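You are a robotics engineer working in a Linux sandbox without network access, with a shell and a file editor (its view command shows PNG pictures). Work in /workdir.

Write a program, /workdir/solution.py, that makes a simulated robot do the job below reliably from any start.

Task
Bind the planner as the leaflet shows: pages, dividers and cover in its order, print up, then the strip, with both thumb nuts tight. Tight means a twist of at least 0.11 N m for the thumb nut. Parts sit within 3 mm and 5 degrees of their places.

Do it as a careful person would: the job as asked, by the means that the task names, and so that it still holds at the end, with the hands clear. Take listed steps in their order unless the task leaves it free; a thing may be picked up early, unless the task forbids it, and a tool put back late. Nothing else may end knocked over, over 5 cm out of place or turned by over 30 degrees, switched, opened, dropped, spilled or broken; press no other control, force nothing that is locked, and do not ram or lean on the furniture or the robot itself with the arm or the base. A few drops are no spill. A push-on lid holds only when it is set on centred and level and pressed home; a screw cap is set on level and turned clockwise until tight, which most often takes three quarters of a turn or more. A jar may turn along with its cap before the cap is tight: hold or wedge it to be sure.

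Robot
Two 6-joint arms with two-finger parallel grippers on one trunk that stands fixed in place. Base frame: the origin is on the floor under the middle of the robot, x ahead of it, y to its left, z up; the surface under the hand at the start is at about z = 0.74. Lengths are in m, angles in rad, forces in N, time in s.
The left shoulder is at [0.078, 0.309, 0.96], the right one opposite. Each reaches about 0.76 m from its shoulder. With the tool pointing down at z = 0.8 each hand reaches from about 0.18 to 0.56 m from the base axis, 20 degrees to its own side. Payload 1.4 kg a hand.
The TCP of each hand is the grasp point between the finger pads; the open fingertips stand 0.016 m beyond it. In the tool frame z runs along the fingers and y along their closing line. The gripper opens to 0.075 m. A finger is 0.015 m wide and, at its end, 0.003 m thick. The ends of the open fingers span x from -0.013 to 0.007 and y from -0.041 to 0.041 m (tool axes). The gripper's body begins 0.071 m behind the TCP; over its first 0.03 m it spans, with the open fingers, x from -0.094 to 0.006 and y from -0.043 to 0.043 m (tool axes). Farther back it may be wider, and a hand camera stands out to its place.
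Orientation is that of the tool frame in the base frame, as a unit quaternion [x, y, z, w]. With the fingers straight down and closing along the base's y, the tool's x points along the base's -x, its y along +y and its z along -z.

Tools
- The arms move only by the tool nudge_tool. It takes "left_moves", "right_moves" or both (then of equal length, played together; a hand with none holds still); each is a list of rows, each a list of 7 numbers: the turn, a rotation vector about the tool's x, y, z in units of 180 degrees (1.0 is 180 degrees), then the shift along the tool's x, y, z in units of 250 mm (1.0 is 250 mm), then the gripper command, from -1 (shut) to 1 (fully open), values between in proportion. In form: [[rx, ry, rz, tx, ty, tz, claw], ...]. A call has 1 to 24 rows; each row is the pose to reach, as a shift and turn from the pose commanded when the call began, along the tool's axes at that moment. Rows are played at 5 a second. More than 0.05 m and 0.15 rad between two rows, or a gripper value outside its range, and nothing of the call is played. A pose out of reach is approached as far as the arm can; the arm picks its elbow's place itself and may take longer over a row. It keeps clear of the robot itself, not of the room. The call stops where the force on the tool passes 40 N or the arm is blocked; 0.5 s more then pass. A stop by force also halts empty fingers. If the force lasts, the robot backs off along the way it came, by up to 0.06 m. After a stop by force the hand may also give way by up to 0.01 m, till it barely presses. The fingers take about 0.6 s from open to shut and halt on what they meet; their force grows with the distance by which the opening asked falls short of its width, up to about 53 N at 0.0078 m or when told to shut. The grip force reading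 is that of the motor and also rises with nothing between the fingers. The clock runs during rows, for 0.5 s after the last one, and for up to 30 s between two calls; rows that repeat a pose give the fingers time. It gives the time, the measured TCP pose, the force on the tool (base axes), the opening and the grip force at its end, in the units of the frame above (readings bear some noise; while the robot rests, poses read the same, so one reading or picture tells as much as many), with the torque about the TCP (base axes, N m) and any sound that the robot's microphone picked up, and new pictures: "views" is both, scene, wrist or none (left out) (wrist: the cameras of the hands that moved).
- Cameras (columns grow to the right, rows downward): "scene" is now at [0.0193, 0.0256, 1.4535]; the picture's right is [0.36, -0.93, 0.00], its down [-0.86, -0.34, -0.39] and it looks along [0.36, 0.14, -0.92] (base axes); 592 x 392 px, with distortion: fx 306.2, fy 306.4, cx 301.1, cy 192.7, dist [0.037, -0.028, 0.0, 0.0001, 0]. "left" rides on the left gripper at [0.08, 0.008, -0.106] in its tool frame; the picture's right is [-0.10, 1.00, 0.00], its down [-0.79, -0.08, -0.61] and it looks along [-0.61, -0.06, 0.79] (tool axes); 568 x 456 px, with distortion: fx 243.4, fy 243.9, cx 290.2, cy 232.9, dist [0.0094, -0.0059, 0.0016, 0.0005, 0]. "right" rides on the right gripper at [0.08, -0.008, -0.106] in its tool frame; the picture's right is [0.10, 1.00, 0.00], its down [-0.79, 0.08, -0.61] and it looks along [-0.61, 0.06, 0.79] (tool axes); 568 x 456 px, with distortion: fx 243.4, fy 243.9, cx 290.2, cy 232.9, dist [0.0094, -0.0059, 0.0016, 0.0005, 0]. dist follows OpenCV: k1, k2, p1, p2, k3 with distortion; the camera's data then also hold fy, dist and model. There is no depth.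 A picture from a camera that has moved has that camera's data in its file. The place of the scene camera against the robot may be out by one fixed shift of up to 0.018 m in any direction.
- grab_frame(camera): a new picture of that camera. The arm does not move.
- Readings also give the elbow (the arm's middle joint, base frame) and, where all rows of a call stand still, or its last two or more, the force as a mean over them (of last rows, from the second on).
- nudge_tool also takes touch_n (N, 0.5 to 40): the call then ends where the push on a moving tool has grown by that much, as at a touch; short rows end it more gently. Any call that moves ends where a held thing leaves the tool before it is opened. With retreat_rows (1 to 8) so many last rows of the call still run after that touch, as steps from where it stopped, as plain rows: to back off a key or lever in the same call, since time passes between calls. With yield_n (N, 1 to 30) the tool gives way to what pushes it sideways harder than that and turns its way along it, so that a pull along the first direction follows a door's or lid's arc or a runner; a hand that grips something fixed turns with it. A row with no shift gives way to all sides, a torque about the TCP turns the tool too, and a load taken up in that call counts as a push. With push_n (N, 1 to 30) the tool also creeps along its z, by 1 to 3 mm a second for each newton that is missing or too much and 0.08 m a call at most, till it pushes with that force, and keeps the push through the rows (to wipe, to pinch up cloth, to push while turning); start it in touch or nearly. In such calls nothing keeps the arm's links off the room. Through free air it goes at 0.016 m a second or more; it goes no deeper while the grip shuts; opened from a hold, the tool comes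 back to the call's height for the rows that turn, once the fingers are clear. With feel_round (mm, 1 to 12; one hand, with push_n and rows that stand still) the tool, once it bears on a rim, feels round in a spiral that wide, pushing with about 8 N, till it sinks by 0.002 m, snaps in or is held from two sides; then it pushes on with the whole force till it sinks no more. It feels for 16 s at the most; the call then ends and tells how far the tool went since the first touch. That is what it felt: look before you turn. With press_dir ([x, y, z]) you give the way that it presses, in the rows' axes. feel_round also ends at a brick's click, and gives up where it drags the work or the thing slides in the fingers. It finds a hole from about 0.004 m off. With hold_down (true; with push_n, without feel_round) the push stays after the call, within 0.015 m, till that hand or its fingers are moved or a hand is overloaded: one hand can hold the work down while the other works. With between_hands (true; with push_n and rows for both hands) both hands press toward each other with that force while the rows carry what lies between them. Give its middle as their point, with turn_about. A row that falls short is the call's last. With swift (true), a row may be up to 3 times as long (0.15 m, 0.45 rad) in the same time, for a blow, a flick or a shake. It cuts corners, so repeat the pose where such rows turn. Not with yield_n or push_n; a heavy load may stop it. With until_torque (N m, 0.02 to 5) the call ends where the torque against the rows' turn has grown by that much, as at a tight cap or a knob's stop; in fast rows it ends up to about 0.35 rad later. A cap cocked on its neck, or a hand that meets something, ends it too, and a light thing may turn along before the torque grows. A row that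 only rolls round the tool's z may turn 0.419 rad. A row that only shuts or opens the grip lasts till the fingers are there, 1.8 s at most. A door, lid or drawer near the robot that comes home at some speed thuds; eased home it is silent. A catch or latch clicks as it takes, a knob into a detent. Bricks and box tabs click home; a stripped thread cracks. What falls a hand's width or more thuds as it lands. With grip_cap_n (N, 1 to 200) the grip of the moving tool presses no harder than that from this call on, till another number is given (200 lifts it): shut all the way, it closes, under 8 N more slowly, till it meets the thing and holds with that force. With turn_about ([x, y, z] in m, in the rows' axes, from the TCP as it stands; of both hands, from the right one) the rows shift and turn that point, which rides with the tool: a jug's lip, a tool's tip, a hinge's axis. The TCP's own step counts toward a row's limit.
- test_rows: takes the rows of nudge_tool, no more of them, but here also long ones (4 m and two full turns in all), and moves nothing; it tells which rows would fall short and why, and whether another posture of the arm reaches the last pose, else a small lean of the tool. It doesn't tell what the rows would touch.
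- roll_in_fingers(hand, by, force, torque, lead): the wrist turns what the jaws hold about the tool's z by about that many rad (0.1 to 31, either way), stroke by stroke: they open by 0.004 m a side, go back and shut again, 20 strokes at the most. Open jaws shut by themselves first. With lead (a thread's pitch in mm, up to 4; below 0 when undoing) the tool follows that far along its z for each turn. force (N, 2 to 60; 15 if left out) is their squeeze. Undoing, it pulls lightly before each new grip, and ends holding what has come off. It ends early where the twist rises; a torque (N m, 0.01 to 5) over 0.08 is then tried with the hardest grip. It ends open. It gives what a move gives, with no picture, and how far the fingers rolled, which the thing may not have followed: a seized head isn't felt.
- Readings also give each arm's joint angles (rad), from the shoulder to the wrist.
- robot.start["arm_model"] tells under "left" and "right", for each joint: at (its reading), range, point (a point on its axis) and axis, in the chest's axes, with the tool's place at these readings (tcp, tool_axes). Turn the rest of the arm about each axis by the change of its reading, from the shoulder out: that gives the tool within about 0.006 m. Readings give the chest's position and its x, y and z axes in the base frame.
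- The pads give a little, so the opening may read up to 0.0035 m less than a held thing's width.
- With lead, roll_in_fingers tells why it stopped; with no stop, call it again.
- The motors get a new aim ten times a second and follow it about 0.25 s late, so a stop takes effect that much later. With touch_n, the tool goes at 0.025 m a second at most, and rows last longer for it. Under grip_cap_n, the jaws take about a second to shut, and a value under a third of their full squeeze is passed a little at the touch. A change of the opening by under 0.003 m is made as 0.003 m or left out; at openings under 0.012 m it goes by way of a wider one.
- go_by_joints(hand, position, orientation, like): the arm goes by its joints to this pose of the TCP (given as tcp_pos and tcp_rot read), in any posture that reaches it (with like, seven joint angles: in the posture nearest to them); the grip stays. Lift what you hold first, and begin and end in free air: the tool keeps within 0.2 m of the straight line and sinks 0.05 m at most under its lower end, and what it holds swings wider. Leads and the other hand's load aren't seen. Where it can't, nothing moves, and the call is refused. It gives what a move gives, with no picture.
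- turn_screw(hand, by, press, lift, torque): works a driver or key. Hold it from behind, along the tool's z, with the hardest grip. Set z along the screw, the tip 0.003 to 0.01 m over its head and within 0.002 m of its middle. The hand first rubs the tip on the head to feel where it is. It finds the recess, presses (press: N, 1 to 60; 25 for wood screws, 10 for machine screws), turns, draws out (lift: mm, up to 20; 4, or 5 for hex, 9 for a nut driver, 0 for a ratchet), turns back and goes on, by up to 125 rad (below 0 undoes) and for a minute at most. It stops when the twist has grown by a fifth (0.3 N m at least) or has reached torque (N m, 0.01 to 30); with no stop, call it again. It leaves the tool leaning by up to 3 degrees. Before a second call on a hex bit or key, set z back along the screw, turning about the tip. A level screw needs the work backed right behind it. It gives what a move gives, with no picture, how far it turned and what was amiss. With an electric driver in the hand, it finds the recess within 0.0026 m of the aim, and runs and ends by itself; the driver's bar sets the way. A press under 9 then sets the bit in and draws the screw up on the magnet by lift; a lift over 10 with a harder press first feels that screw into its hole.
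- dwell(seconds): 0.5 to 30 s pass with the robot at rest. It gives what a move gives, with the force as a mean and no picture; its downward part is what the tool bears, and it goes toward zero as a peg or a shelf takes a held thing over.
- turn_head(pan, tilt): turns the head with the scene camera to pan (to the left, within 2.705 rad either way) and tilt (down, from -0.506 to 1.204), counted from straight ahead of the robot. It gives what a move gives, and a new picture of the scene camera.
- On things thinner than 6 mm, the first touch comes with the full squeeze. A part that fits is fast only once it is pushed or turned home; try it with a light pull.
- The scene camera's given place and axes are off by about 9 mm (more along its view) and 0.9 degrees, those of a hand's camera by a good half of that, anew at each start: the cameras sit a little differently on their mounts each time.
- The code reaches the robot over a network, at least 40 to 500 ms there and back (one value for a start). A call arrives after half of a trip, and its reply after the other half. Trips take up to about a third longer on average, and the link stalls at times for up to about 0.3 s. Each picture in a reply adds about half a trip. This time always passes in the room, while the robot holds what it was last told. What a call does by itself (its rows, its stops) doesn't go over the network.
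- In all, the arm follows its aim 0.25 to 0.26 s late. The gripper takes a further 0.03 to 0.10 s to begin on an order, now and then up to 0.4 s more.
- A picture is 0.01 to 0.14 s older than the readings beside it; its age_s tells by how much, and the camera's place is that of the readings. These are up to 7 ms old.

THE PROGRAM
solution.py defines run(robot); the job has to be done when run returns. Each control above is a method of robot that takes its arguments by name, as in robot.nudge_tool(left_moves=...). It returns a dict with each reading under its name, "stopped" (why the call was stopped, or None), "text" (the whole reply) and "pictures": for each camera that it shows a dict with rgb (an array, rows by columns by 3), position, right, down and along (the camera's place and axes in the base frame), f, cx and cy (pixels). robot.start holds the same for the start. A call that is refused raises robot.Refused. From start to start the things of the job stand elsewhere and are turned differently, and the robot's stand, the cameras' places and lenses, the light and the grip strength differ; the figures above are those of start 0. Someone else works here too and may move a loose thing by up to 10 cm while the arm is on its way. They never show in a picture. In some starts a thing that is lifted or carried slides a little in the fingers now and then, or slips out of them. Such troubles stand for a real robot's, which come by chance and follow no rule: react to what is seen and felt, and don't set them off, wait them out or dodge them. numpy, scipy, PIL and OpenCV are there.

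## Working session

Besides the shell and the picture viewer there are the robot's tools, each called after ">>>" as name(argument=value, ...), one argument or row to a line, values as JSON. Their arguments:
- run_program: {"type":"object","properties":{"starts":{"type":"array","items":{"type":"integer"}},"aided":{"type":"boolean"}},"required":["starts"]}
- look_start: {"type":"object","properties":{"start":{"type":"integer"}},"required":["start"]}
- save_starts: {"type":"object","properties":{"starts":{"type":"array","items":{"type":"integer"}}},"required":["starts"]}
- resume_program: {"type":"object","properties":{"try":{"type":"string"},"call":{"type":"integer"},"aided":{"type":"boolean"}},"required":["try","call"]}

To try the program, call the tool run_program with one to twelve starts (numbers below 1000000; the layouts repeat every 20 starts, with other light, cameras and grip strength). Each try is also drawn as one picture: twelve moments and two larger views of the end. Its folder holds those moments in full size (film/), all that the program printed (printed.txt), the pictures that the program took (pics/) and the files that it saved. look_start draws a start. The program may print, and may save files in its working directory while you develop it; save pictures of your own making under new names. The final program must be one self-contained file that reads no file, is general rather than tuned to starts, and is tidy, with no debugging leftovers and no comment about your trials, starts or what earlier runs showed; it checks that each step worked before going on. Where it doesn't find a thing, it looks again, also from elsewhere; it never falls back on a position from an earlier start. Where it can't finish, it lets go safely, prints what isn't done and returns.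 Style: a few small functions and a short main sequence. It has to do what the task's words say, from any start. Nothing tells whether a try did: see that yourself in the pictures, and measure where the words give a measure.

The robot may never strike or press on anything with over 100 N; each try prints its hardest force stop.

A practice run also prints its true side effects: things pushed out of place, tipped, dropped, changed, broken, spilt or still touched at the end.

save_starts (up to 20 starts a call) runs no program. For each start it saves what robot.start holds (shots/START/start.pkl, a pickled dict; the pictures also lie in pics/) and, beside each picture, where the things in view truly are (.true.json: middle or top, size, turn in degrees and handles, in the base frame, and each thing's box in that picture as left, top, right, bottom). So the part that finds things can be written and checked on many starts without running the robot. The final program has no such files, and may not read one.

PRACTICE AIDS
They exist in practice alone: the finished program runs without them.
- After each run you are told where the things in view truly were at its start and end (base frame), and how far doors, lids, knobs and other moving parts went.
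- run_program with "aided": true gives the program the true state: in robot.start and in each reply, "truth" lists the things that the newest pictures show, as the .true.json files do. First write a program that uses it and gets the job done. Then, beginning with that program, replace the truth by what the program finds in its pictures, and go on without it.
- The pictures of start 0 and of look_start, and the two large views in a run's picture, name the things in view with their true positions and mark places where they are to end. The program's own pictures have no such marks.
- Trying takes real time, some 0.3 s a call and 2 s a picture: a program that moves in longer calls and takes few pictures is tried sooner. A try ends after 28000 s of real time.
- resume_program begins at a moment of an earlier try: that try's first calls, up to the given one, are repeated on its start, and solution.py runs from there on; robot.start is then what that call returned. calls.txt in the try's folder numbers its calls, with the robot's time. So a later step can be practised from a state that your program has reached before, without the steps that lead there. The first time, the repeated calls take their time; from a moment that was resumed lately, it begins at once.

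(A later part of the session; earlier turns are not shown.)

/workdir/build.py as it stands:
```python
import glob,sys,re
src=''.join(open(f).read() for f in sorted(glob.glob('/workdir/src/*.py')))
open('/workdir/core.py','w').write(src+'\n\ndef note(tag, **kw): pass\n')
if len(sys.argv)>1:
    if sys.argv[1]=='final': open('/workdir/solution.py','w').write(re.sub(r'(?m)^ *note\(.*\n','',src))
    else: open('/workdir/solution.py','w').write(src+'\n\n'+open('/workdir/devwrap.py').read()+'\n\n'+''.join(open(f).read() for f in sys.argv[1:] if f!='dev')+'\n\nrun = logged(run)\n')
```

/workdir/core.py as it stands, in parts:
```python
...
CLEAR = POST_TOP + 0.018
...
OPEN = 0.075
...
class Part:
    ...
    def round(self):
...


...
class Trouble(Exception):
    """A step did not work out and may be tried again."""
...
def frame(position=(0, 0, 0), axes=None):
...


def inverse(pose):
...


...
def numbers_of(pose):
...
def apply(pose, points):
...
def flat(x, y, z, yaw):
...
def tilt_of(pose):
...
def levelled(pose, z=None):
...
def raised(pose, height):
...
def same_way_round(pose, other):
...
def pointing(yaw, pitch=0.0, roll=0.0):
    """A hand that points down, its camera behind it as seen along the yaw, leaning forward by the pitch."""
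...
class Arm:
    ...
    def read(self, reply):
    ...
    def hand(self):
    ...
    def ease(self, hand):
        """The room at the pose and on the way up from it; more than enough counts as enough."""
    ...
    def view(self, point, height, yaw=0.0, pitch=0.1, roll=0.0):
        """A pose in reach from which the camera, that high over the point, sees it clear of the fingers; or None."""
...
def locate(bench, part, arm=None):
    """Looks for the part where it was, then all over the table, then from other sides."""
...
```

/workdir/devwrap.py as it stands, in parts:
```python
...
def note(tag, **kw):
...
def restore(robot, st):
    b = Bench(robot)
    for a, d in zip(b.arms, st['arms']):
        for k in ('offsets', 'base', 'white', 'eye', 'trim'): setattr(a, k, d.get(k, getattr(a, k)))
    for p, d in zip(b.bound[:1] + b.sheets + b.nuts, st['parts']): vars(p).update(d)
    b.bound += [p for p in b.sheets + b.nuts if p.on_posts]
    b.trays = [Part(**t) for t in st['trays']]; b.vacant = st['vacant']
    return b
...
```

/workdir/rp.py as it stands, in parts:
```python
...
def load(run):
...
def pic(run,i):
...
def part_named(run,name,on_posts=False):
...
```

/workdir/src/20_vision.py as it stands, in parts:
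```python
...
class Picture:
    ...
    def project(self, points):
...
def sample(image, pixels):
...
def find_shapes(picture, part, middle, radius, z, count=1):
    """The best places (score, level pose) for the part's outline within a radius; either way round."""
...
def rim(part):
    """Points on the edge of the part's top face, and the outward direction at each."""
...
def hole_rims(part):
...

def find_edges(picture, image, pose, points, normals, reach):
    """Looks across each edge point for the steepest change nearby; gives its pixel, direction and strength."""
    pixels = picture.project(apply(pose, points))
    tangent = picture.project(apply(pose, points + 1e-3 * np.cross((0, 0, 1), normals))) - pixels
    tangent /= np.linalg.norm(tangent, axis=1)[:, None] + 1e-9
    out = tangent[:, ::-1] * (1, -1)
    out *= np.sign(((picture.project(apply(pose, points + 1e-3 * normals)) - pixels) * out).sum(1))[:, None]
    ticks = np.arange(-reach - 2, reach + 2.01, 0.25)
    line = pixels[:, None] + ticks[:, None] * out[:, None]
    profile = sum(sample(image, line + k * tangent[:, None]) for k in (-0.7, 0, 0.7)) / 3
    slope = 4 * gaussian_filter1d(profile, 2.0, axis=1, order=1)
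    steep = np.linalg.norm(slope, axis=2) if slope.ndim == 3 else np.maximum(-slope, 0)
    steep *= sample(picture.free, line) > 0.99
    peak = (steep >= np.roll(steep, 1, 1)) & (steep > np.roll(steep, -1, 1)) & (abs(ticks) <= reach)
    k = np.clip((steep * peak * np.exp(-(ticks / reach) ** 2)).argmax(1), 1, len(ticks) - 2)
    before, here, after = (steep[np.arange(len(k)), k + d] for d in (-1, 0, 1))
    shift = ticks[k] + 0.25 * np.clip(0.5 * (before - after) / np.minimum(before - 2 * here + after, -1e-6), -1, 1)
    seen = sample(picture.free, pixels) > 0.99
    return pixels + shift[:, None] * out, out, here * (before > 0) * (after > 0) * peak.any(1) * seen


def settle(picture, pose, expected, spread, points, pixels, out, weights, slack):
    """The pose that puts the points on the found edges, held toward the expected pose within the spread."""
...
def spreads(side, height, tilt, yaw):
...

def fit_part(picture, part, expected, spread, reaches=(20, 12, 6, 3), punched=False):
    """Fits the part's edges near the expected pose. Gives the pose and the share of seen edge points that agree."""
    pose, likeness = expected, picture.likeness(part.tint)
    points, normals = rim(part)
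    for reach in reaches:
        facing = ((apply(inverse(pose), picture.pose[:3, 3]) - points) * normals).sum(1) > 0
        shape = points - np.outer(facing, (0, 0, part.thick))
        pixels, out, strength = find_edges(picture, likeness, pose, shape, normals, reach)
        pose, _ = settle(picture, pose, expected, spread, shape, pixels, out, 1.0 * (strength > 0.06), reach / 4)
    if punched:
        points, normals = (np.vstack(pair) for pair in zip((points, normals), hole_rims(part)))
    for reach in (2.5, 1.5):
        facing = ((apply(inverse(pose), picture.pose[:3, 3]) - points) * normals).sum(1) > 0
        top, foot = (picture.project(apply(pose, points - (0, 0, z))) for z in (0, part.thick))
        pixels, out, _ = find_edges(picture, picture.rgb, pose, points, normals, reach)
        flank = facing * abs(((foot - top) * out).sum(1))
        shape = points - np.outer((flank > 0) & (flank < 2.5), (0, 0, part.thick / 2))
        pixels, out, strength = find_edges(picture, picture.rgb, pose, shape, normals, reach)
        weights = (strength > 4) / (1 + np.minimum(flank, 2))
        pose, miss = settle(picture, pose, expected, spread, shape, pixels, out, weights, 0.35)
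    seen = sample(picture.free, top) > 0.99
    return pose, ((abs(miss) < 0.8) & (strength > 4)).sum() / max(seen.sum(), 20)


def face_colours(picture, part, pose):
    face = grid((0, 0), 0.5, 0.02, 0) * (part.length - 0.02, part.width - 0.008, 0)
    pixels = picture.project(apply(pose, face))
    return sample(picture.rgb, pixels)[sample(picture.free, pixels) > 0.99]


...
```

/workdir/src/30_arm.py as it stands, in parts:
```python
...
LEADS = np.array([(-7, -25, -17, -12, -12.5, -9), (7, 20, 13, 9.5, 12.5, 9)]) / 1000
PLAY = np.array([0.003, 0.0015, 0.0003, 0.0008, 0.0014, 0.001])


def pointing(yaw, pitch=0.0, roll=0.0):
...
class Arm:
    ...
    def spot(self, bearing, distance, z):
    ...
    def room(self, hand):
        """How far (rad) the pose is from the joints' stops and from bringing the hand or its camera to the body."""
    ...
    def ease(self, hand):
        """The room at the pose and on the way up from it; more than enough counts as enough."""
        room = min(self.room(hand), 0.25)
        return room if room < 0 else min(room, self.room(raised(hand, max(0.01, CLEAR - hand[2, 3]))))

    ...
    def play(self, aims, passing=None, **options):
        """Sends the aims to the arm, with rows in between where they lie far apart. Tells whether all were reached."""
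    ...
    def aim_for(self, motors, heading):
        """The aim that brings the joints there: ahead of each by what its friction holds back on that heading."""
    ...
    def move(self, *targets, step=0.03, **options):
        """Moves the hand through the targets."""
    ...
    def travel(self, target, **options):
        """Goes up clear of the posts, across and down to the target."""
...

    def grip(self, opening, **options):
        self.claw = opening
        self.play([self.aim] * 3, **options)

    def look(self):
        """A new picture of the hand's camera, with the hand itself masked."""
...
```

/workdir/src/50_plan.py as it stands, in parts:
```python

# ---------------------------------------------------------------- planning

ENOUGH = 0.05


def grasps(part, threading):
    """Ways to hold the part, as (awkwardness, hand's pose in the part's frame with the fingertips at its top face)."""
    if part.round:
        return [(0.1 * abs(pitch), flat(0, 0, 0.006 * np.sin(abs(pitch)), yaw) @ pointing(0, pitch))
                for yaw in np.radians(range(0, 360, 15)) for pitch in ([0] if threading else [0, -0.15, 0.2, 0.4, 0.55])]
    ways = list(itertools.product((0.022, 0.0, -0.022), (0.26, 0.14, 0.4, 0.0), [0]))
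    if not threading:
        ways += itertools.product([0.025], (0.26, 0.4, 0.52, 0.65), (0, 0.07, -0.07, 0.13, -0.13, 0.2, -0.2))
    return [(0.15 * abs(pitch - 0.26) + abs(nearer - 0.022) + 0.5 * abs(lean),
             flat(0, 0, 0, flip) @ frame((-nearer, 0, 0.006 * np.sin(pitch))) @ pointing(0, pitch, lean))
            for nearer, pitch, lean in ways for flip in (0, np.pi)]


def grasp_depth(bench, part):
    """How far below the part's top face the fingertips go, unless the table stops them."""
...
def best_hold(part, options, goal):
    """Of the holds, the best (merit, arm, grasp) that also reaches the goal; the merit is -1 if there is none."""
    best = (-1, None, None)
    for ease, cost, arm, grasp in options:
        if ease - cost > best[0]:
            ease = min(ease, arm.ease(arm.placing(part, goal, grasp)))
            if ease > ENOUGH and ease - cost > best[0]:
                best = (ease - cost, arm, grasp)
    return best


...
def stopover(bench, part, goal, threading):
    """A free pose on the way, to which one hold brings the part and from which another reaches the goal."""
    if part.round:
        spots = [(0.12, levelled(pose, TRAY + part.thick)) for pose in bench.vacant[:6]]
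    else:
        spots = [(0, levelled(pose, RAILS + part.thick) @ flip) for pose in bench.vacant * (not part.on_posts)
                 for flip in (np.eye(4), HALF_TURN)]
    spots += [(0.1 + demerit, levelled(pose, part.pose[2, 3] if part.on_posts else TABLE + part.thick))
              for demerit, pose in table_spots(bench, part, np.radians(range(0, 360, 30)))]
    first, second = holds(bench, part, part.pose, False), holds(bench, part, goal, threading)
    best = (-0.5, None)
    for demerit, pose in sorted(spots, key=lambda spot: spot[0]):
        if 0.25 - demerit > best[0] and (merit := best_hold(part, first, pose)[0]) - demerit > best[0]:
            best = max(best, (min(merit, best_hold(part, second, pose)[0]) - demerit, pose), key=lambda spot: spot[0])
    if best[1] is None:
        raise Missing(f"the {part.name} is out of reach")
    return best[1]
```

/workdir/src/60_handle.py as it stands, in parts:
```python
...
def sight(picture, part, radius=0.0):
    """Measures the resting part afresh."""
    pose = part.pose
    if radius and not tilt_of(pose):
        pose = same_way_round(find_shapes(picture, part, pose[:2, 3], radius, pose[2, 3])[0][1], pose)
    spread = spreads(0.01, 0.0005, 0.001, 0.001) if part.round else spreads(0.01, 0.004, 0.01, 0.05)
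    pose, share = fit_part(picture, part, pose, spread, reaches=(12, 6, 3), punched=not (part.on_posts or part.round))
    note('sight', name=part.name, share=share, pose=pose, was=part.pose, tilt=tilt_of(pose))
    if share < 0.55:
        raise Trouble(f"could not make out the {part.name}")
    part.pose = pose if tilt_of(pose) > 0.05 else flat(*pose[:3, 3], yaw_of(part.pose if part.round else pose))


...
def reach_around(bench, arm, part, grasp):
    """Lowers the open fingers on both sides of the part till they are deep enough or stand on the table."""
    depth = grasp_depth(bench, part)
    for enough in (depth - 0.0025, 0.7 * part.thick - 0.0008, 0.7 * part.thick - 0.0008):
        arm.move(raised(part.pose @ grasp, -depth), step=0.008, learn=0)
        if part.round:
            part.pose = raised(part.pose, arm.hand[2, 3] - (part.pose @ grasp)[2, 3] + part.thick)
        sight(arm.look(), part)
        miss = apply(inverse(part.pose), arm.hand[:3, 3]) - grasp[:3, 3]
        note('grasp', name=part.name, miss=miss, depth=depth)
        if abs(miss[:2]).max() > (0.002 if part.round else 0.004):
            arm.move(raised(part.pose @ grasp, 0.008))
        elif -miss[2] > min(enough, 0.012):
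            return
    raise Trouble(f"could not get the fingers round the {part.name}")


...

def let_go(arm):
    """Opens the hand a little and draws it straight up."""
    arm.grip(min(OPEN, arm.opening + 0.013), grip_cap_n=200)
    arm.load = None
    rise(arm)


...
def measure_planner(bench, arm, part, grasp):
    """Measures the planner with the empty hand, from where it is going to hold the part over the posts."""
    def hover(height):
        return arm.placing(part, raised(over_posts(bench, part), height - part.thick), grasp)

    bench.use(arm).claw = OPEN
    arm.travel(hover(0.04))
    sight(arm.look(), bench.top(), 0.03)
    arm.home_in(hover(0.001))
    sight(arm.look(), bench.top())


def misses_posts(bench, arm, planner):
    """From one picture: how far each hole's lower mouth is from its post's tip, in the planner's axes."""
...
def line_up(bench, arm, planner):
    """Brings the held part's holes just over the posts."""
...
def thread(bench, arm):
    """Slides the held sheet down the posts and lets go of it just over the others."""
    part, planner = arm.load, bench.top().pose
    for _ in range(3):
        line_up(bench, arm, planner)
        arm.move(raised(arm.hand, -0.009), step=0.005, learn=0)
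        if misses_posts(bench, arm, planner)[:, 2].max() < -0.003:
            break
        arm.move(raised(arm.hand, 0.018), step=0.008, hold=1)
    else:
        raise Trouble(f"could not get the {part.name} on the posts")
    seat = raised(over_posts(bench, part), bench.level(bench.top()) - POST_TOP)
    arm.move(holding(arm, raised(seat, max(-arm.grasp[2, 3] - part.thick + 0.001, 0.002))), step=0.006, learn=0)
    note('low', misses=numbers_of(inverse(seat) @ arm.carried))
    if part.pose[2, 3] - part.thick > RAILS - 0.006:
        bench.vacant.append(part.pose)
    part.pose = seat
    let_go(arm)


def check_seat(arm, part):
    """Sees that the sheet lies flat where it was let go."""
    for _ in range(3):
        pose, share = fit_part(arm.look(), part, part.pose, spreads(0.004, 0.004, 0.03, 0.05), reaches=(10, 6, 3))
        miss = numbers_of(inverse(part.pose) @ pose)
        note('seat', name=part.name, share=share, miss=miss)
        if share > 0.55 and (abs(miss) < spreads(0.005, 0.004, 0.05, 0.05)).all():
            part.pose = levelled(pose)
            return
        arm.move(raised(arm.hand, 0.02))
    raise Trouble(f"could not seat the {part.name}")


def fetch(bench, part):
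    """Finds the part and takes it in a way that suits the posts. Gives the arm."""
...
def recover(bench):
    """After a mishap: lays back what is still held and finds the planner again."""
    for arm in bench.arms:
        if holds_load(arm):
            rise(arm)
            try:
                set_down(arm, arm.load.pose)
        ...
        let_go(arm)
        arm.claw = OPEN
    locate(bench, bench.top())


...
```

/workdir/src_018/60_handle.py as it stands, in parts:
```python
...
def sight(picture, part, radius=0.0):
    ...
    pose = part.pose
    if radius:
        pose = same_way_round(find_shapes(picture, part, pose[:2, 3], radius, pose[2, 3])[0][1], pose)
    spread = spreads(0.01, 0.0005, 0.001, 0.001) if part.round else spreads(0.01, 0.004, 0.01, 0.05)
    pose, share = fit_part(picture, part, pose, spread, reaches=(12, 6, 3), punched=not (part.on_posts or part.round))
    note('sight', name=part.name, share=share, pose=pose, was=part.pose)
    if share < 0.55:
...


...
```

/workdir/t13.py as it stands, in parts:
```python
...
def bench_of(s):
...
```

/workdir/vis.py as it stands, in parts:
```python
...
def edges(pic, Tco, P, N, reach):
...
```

View /workdir/v/b.png

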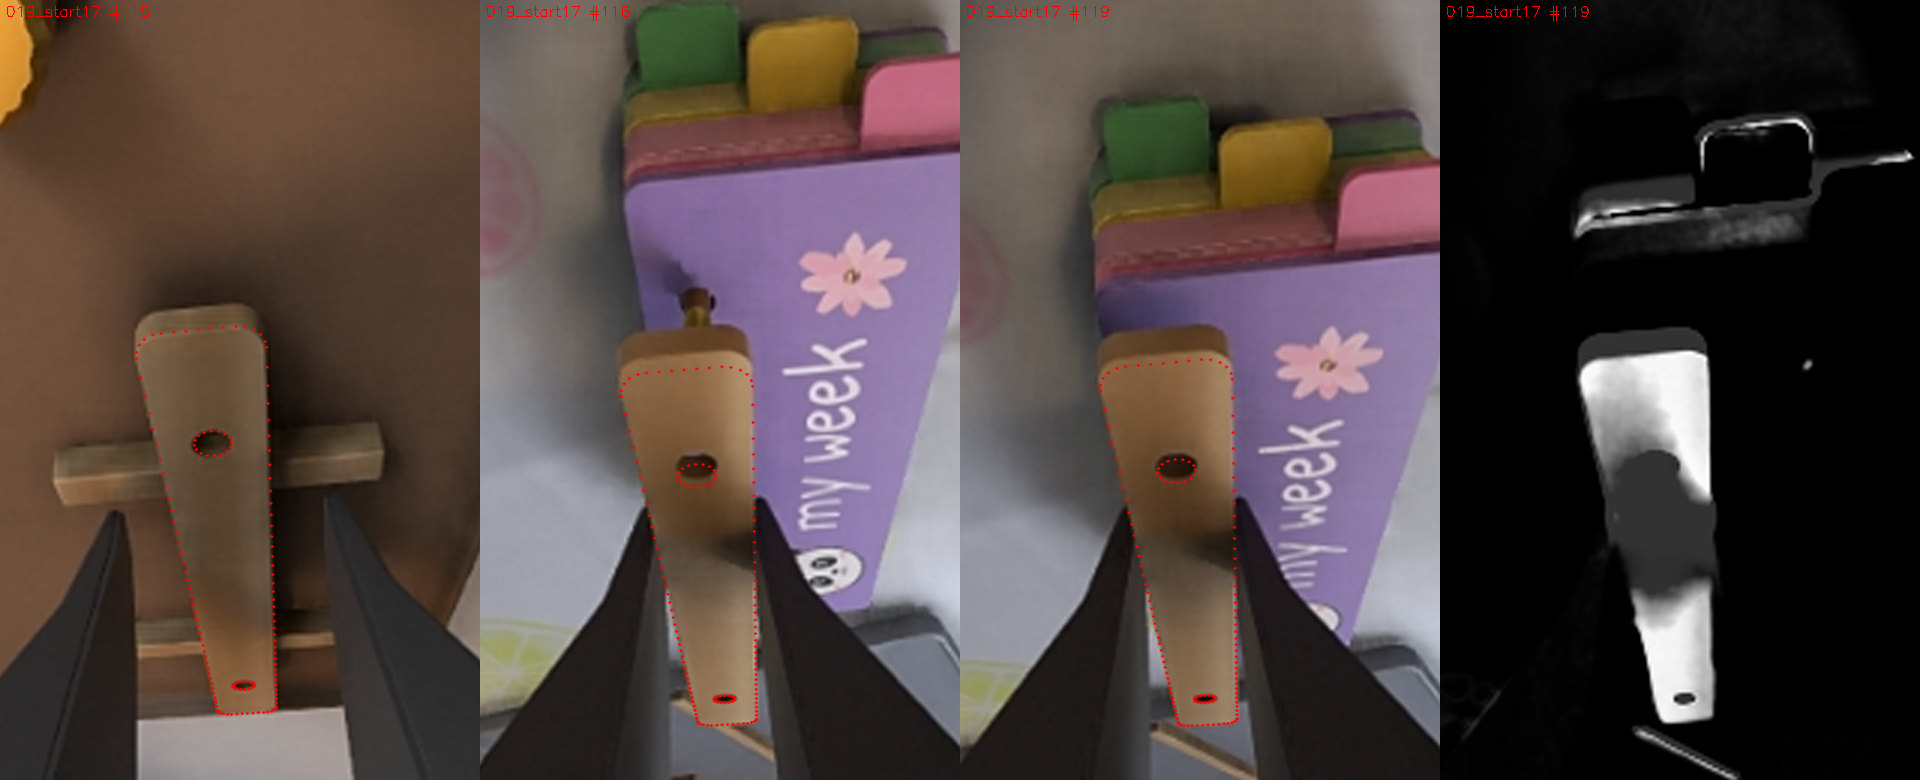

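```bash
cd /workdir; python3 - <<'E'
p='src/20_vision.py'; s=open(p).read()
a=s.index('def fit_part'); b=s.index('def face_colours')
s=s[:a]+'''def fit_colour(picture, part, expected, spread, reaches, flank):
    """Fits the outline to the patch of the part's colour, which takes in that much of the sides in view."""
    pose, likeness = expected, picture.likeness(part.tint)
    points, normals = rim(part)
    for reach in reaches:
        shape = points - np.outer(facing(picture, pose, points, normals), (0, 0, flank))
        pixels, out, strength = find_edges(picture, likeness, pose, shape, normals, reach)
        pose, _ = settle(picture, pose, expected, spread, shape, pixels, out, 1.0 * (strength > 0.06), reach / 4)
    return pose


def fit_edges(picture, part, pose, expected, spread):
    """Refines the pose on the top face's edges. Gives it with the share of seen edge points that agree."""
    points, normals = rim(part)
    if not (part.round or part.on_posts):
        points, normals = (np.vstack(pair) for pair in zip((points, normals), hole_rims(part)))
    for reach in (2.5, 1.5):
        top, foot = (picture.project(apply(pose, points - (0, 0, z))) for z in (0, part.thick))
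        pixels, out, _ = find_edges(picture, picture.rgb, pose, points, normals, reach)
        flank = facing(picture, pose, points, normals) * abs(((foot - top) * out).sum(1))
        shape = points - np.outer((flank > 0) & (flank < 2.5), (0, 0, part.thick / 2))
        pixels, out, strength = find_edges(picture, picture.rgb, pose, shape, normals, reach)
        weights = (strength > 4) / (1 + np.minimum(flank, 2))
        pose, miss = settle(picture, pose, expected, spread, shape, pixels, out, weights, 0.35)
    seen = sample(picture.free, top) > 0.99
    return pose, ((abs(miss) < 0.8) & (strength > 4)).sum() / max(seen.sum(), 20)


def fit_part(picture, part, expected, spread, reaches=(20, 12, 6, 3)):
    """The part's pose near the expected one, and the share of its edge that agrees with the picture."""
    starts = [fit_colour(picture, part, expected, spread, reaches, flank) for flank in (part.thick, 0.0, 0.01)]
    return max((fit_edges(picture, part, start, expected, spread) for start in starts), key=lambda fit: fit[1])


'''+s[b:]
s=s.replace('''def find_edges(''','''def facing(picture, pose, points, normals):
    return ((apply(inverse(pose), picture.pose[:3, 3]) - points) * normals).sum(1) > 0


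def find_edges(''')
open(p,'w').write(s)
p='src/60_handle.py'; s=open(p).read()
s=s.replace(", punched=not (part.on_posts or part.round))",")").replace(''',
                           punched=not (part.on_posts or part.round))''',")")
open(p,'w').write(s)
E
python3 build.py; cat > t20.py <<'E'
from rp import *; import time
run='019_start17'; strip=part_named(run,'strip')
q=pic(run,116); p0=None
for i in range(116,128):
    q=pic(run,i)
    if p0 is None:
        q0=pic(run,115); p0=inverse(q0.hand)@[n for n in q0.notes if n['tag']=='sight'][0]['kw']['pose']; held=p0
    t=time.time()
    p,sh=fit_part(q,strip,q.hand@held,spreads(.004,.004,.08,.04),reaches=(16,10,6,3))
    held=inverse(q.hand)@p
    print(i,'%.2f'%sh,numbers_of(inverse(p0)@held)*1e3,'%.2fs'%(time.time()-t))
E
python3 t20.py
```

```text
116 0.95 [ 0.352 -0.208  4.476  6.355 -8.158 -3.567] 0.65s
117 0.98 [ 0.305 -0.233  4.47  20.365 -6.991 -3.386] 0.52s
118 0.97 [ 0.469 -0.237  4.542 13.222 -8.203 -3.103] 0.55s
119 0.94 [ 0.51  -0.237  4.574 14.835 -8.245 -2.985] 0.44s
120 0.98 [  0.487  -0.274   4.417  13.572 -17.113  -2.033] 0.37s
121 0.94 [  0.384  -0.261   4.387  13.87  -16.773  -1.981] 0.49s
122 0.98 [  0.489  -0.254   4.448  13.69  -17.501  -2.028] 0.47s
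123 0.97 [  0.444  -0.288   4.438  17.215 -17.035  -1.433] 0.52s
124 0.98 [  0.581  -0.291   4.398   5.205 -27.733  -0.394] 0.52s
125 0.94 [  0.394  -0.292   4.327   2.292 -26.61   -0.599] 0.46s
126 0.95 [  0.396  -0.292   4.327   6.133 -26.715  -0.573] 0.46s
127 0.95 [  0.363  -0.297   4.754  -3.711 -30.087  -0.018] 0.60s
```

```bash
cd /workdir; cat > t21.py <<'E'
from t13 import *
for s in range(20):
    b=bench_of(s); o=''
    for p in b.sheets[6:]:
        low=raised(p.pose,-.006); r=[]
        for lean in (0,.05,.09,.13,.2):
            r.append(max(a.ease(low@flat(0,0,0,f)@frame((-nr,0,0))@pointing(0,pi,sg*lean)) for a in b.arms for f in(0,np.pi) for pi in (0,.14,.26,.4,.52,.65) for sg in(1,-1) for nr in (.025,0,-.025)))
        if r[0]<.15: o+=' %s %s'%(p.name,np.round(r,2))
    if o: print(s,o)
E
python3 t21.py
```

```text
3  front cover [-0.08 -0.08 -0.01  0.08  0.23] strip [-0.02  0.09  0.18  0.25  0.25]
4  front cover [-0.02  0.07  0.16  0.22  0.25] strip [-0.08 -0.08 -0.08 -0.03  0.18]
14  front cover [0.07 0.19 0.25 0.25 0.25]
```

```bash
cd /workdir; python3 - <<'E'
p='src/20_vision.py'; s=open(p).read()
s=s.replace('''    starts = [fit_colour(picture, part, expected, spread, reaches, flank) for flank in (part.thick, 0.0, 0.01)]
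    return max((fit_edges(picture, part, start, expected, spread) for start in starts), key=lambda fit: fit[1])
''','''    fits = []
    for flank in (part.thick, 0.0, 0.01):
        start = fit_colour(picture, part, expected, spread, reaches, flank)
        fits.append(fit_edges(picture, part, start, expected, spread))
        if fits[-1][1] > 0.93:
            break
    return max(fits, key=lambda fit: fit[1])
''')
open(p,'w').write(s)

p='src/30_arm.py'; s=open(p).read()
s=s.replace('''    def grip(self, opening''','''    def relax(self):
        """Takes the lead off the joints, so that they do not creep on."""
        self.heading = np.zeros(6)
        self.play([self.aim_for(self.joints, self.heading)])

    def grip(self, opening''')
open(p,'w').write(s)

p='src/50_plan.py'; s=open(p).read()
s=s.replace('''        ways += itertools.product([0.025], (0.26, 0.4, 0.52, 0.65), (0, 0.07, -0.07, 0.13, -0.13, 0.2, -0.2))
    return [(0.15 * abs(pitch - 0.26) + abs(nearer - 0.022) + 0.5 * abs(lean),''','''        leans = [s * lean for lean in (0.05, 0.09, 0.12, 0.15, 0.21, 0.27) if lean * part.width < 0.009 for s in (1, -1)]
        ways += itertools.product([0.025], (0.14, 0.26, 0.4, 0.52, 0.65), [0] + leans)
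    return [(0.15 * abs(pitch - 0.26) + abs(nearer - 0.022) + 0.3 * abs(lean) + (80 * lean * part.width) ** 2,''')
s=s.replace('''the merit is -1 if there is none."""
    best = (-1, None, None)''','''without one, the arm is None."""
    best = (-np.inf, None, None)''')
a=s.index("    best = (-0.5, None)"); b=s.index("    if best[1] is None")
s=s[:a]+'''    best = (-np.inf, None)
    for demerit, pose in sorted(spots, key=lambda spot: spot[0]):
        if (merit := best_hold(part, first, pose)[0] - demerit) + AMPLE > best[0]:
            best = max(best, (merit + best_hold(part, second, pose)[0], pose), key=lambda spot: spot[0])
'''+s[b:]
s=s.replace("ENOUGH = 0.05\n\n\n","\n").replace("# ---------------------------------------------------------------- planning\n\n\n","# ---------------------------------------------------------------- planning\n\n")
open(p,'w').write(s)
p='src/30_arm.py'; s=open(p).read()
s=s.replace("min(self.room(hand), 0.25)","min(self.room(hand), AMPLE)").replace("more than enough counts as enough","more than ample counts as ample")
s=s.replace("PLAY = np.array([0.003, 0.0015, 0.0003, 0.0008, 0.0014, 0.001])\n","PLAY = np.array([0.003, 0.0015, 0.0003, 0.0008, 0.0014, 0.001])\nENOUGH, AMPLE = 0.04, 0.25\n")
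open(p,'w').write(s)

p='src/60_handle.py'; s=open(p).read()
s=s.replace('''    if radius and not tilt_of(pose):
        pose = same_way_round(find_shapes(picture, part, pose[:2, 3], radius, pose[2, 3])[0][1], pose)
''','''    if radius:
        _, found = find_shapes(picture, part, pose[:2, 3], radius, pose[2, 3])[0]
        pose = same_way_round(found, pose) @ inverse(levelled(pose)) @ pose
''')
s=s.replace('''    note('sight', name=part.name, share=share, pose=pose, was=part.pose, tilt=tilt_of(pose))''','''    note('sight', name=part.name, share=share, pose=pose, was=part.pose)''')
a=s.index("    depth = grasp_depth(bench, part)\n"); b=s.index('    raise Trouble(f"could not get the fingers')
s=s[:a]+'''    depth, push = grasp_depth(bench, part), 0.0
    for _ in range(5):
        arm.move(raised(part.pose @ grasp, -depth - push), step=0.008, learn=0)
        if part.round:
            part.pose = raised(part.pose, arm.hand[2, 3] - (part.pose @ grasp)[2, 3] + part.thick)
        sight(arm.look(), part)
        miss = apply(inverse(part.pose), arm.hand[:3, 3]) - grasp[:3, 3]
        note('grasp', name=part.name, miss=miss, depth=depth)
        if abs(miss[:2]).max() > (0.003 if part.round else 0.004):
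            arm.move(raised(part.pose @ grasp, 0.008))
            push = 0.0
        elif -miss[2] > depth - 0.002:
            return arm.relax() if -miss[2] > depth - 0.0005 else None
        elif push and -miss[2] > 0.7 * part.thick - 0.001:
            return None
        else:
            push += min(depth + miss[2], 0.004)
'''+s[b:]
s=s.replace('''    arm.grip(min(OPEN, arm.opening + 0.013), grip_cap_n=200)''','''    arm.grip(min(OPEN, arm.opening + 0.013))''')
s=s.replace('''    arm.travel(hover(0.04))
    sight(arm.look(), bench.top(), 0.03)
''','''    arm.travel(hover(0.04))
    try:
        sight(arm.look(), bench.top(), 0.03)
    except Trouble:
        locate(bench, bench.top())
        raise
''')
s=s.replace('''    note('low', misses=numbers_of(inverse(seat) @ arm.carried))
''','''    if misses_posts(bench, arm, planner)[:, 2].max() > -0.004:
        raise Trouble(f"could not slide the {part.name} down the posts")
''')
s=s.replace("spreads(0.005, 0.004, 0.05, 0.05)","spreads(0.012, 0.004, 0.05, 0.15)").replace("spreads(0.004, 0.004, 0.03, 0.05), reaches=(10, 6, 3))","spreads(0.005, 0.004, 0.03, 0.05))")
s=s.replace('''    """After a mishap: lays back what is still held and finds the planner again."""''','''    """After a mishap: lays back what is still held and lifts the open hands."""''')
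s=s.replace('''        arm.claw = OPEN
    locate(bench, bench.top())
''','''        arm.claw = OPEN
''')
s=s.replace('''        let_go(arm)
        arm.claw = OPEN
''','''        if arm.load is not None or arm.hand[2, 3] < CLEAR:
            let_go(arm)
        arm.claw = OPEN
''')
open(p,'w').write(s)
E
cat > st.py <<'E'
# python3 st.py RUN CALL -> e_state.py with STATE (last note('state') at or before CALL)
import sys,lg,pickle,base64
st,log=lg.load(sys.argv[1],False); n=0; S=None
for e in log:
    if e['call']!='note': n+=1
    elif e['tag']=='state':
        print('state at',n,sum(p['on_posts'] for p in e['kw']['bench']['parts']))
        if len(sys.argv)>2 and n<=int(sys.argv[2]): S=e['kw']['bench']
if S: open('e_state.py','w').write('import base64\nSTATE=_pickle.loads(base64.b64decode(%r))\n'%base64.b64encode(pickle.dumps(S)))
E
sed -i 's/b.bound += \[p for p in b.sheets + b.nuts if p.on_posts\]/b.bound += [p for p in b.sheets if p.on_posts]/' devwrap.py
python3 st.py 019_start17 400
cat > e7.py <<'E'
def say(tag, r):
    print(tag, r['text'][:r['text'].find(' t: ')][:300] if ' t: ' in r['text'] else r['text'][:300], '|', r.get('sound'))
def run(robot):
    bench = restore(robot, STATE)
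    nut = bench.nuts[0]
    arm = fetch(bench, nut)
    planner = bench.top().pose
    line_up(bench, arm, planner)
    arm.move(raised(arm.hand, -0.008), step=0.004, learn=0)
    misses_posts(bench, arm, planner)
    note('state', bench=bench)
E
python3 build.py e_state.py e7.py
```

```text
state at 84 1
state at 115 2
state at 146 3
state at 178 4
state at 208 5
state at 240 6
state at 272 7
state at 304 8
state at 399 9
```

>>> resume_program(
  try="019_start17",
  call=400,
  aided=true,
)

```text
start 17: the program ran to its end; ended at 982 s after 0 calls; force stops 0; side effects: none; picture: runs/022_start17/film.png
truly, at the start (base frame, m): planner back cover middle [0.383, 0.189, 0.764], turned 137.0 degrees; green page block middle [0.304, 0.507, 0.756], turned 9.0 degrees; green divider middle [0.295, -0.156, 0.753], turned -4.0 degrees; yellow page block middle [0.317, 0.42, 0.756], turned 9.0 degrees; yellow divider middle [0.307, 0.02, 0.753], turned -4.0 degrees; pink page block middle [0.29, 0.594, 0.756], turned 9.0 degrees; pink divider middle [0.301, -0.068, 0.753], turned -4.0 degrees; planner front cover middle [0.452, 0.53, 0.753], turned -81.0 degrees; binding strip middle [0.445, -0.128, 0.754], turned -94.0 degrees; thumb nut middle [0.432, -0.015, 0.751], turned -94.0 degrees; thumb nut middle [0.472, 0.002, 0.751], turned -174.0 degrees; brown divider tray middle [0.353, -0.072, 0.746], turned -94.0 degrees; grey page tray middle [0.358, 0.515, 0.746], turned -81.0 degrees
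truly, at the end (base frame, m): planner back cover middle [0.258, 0.195, 0.764], turned -106.0 degrees; green page block middle [0.258, 0.194, 0.747], turned -106.0 degrees; green divider middle [0.256, 0.189, 0.752], turned -106.0 degrees; yellow page block middle [0.257, 0.194, 0.757], turned -106.0 degrees; yellow divider middle [0.255, 0.189, 0.762], turned -106.0 degrees; pink page block middle [0.257, 0.194, 0.767], turned -106.0 degrees; pink divider middle [0.256, 0.19, 0.772], turned -106.0 degrees; planner front cover middle [0.258, 0.196, 0.774], turned -106.0 degrees; binding strip middle [0.274, 0.189, 0.778], turned 74.0 degrees; thumb nut middle [0.435, -0.016, 0.751], turned -94.0 degrees; thumb nut middle [0.474, 0.001, 0.751], turned -174.0 degrees; grey page tray middle [0.358, 0.515, 0.746], turned -81.0 degrees
truly, parts that move: three-sticker case lid turns from 0 (shut) to 175 (open) degrees: -0 at the start, -0 to -0 on the way, -0 at the end; pink notebook cover turns from 0 (shut) to 185 (open) degrees: -0 at the start, -0 to -0 on the way, -0 at the end; four-sticker case lid turns from 0 (shut) to 175 (open) degrees: -0 at the start, -0 to -0 on the way, -0 at the end; lilac notebook cover turns from 0 (shut) to 185 (open) degrees: -0 at the start, -0 to -0 on the way, -0 at the end
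run:1331 > restore:1280 > __init__:729 > __init__:490 KeyError('left')
calls 0 cpu 0
```

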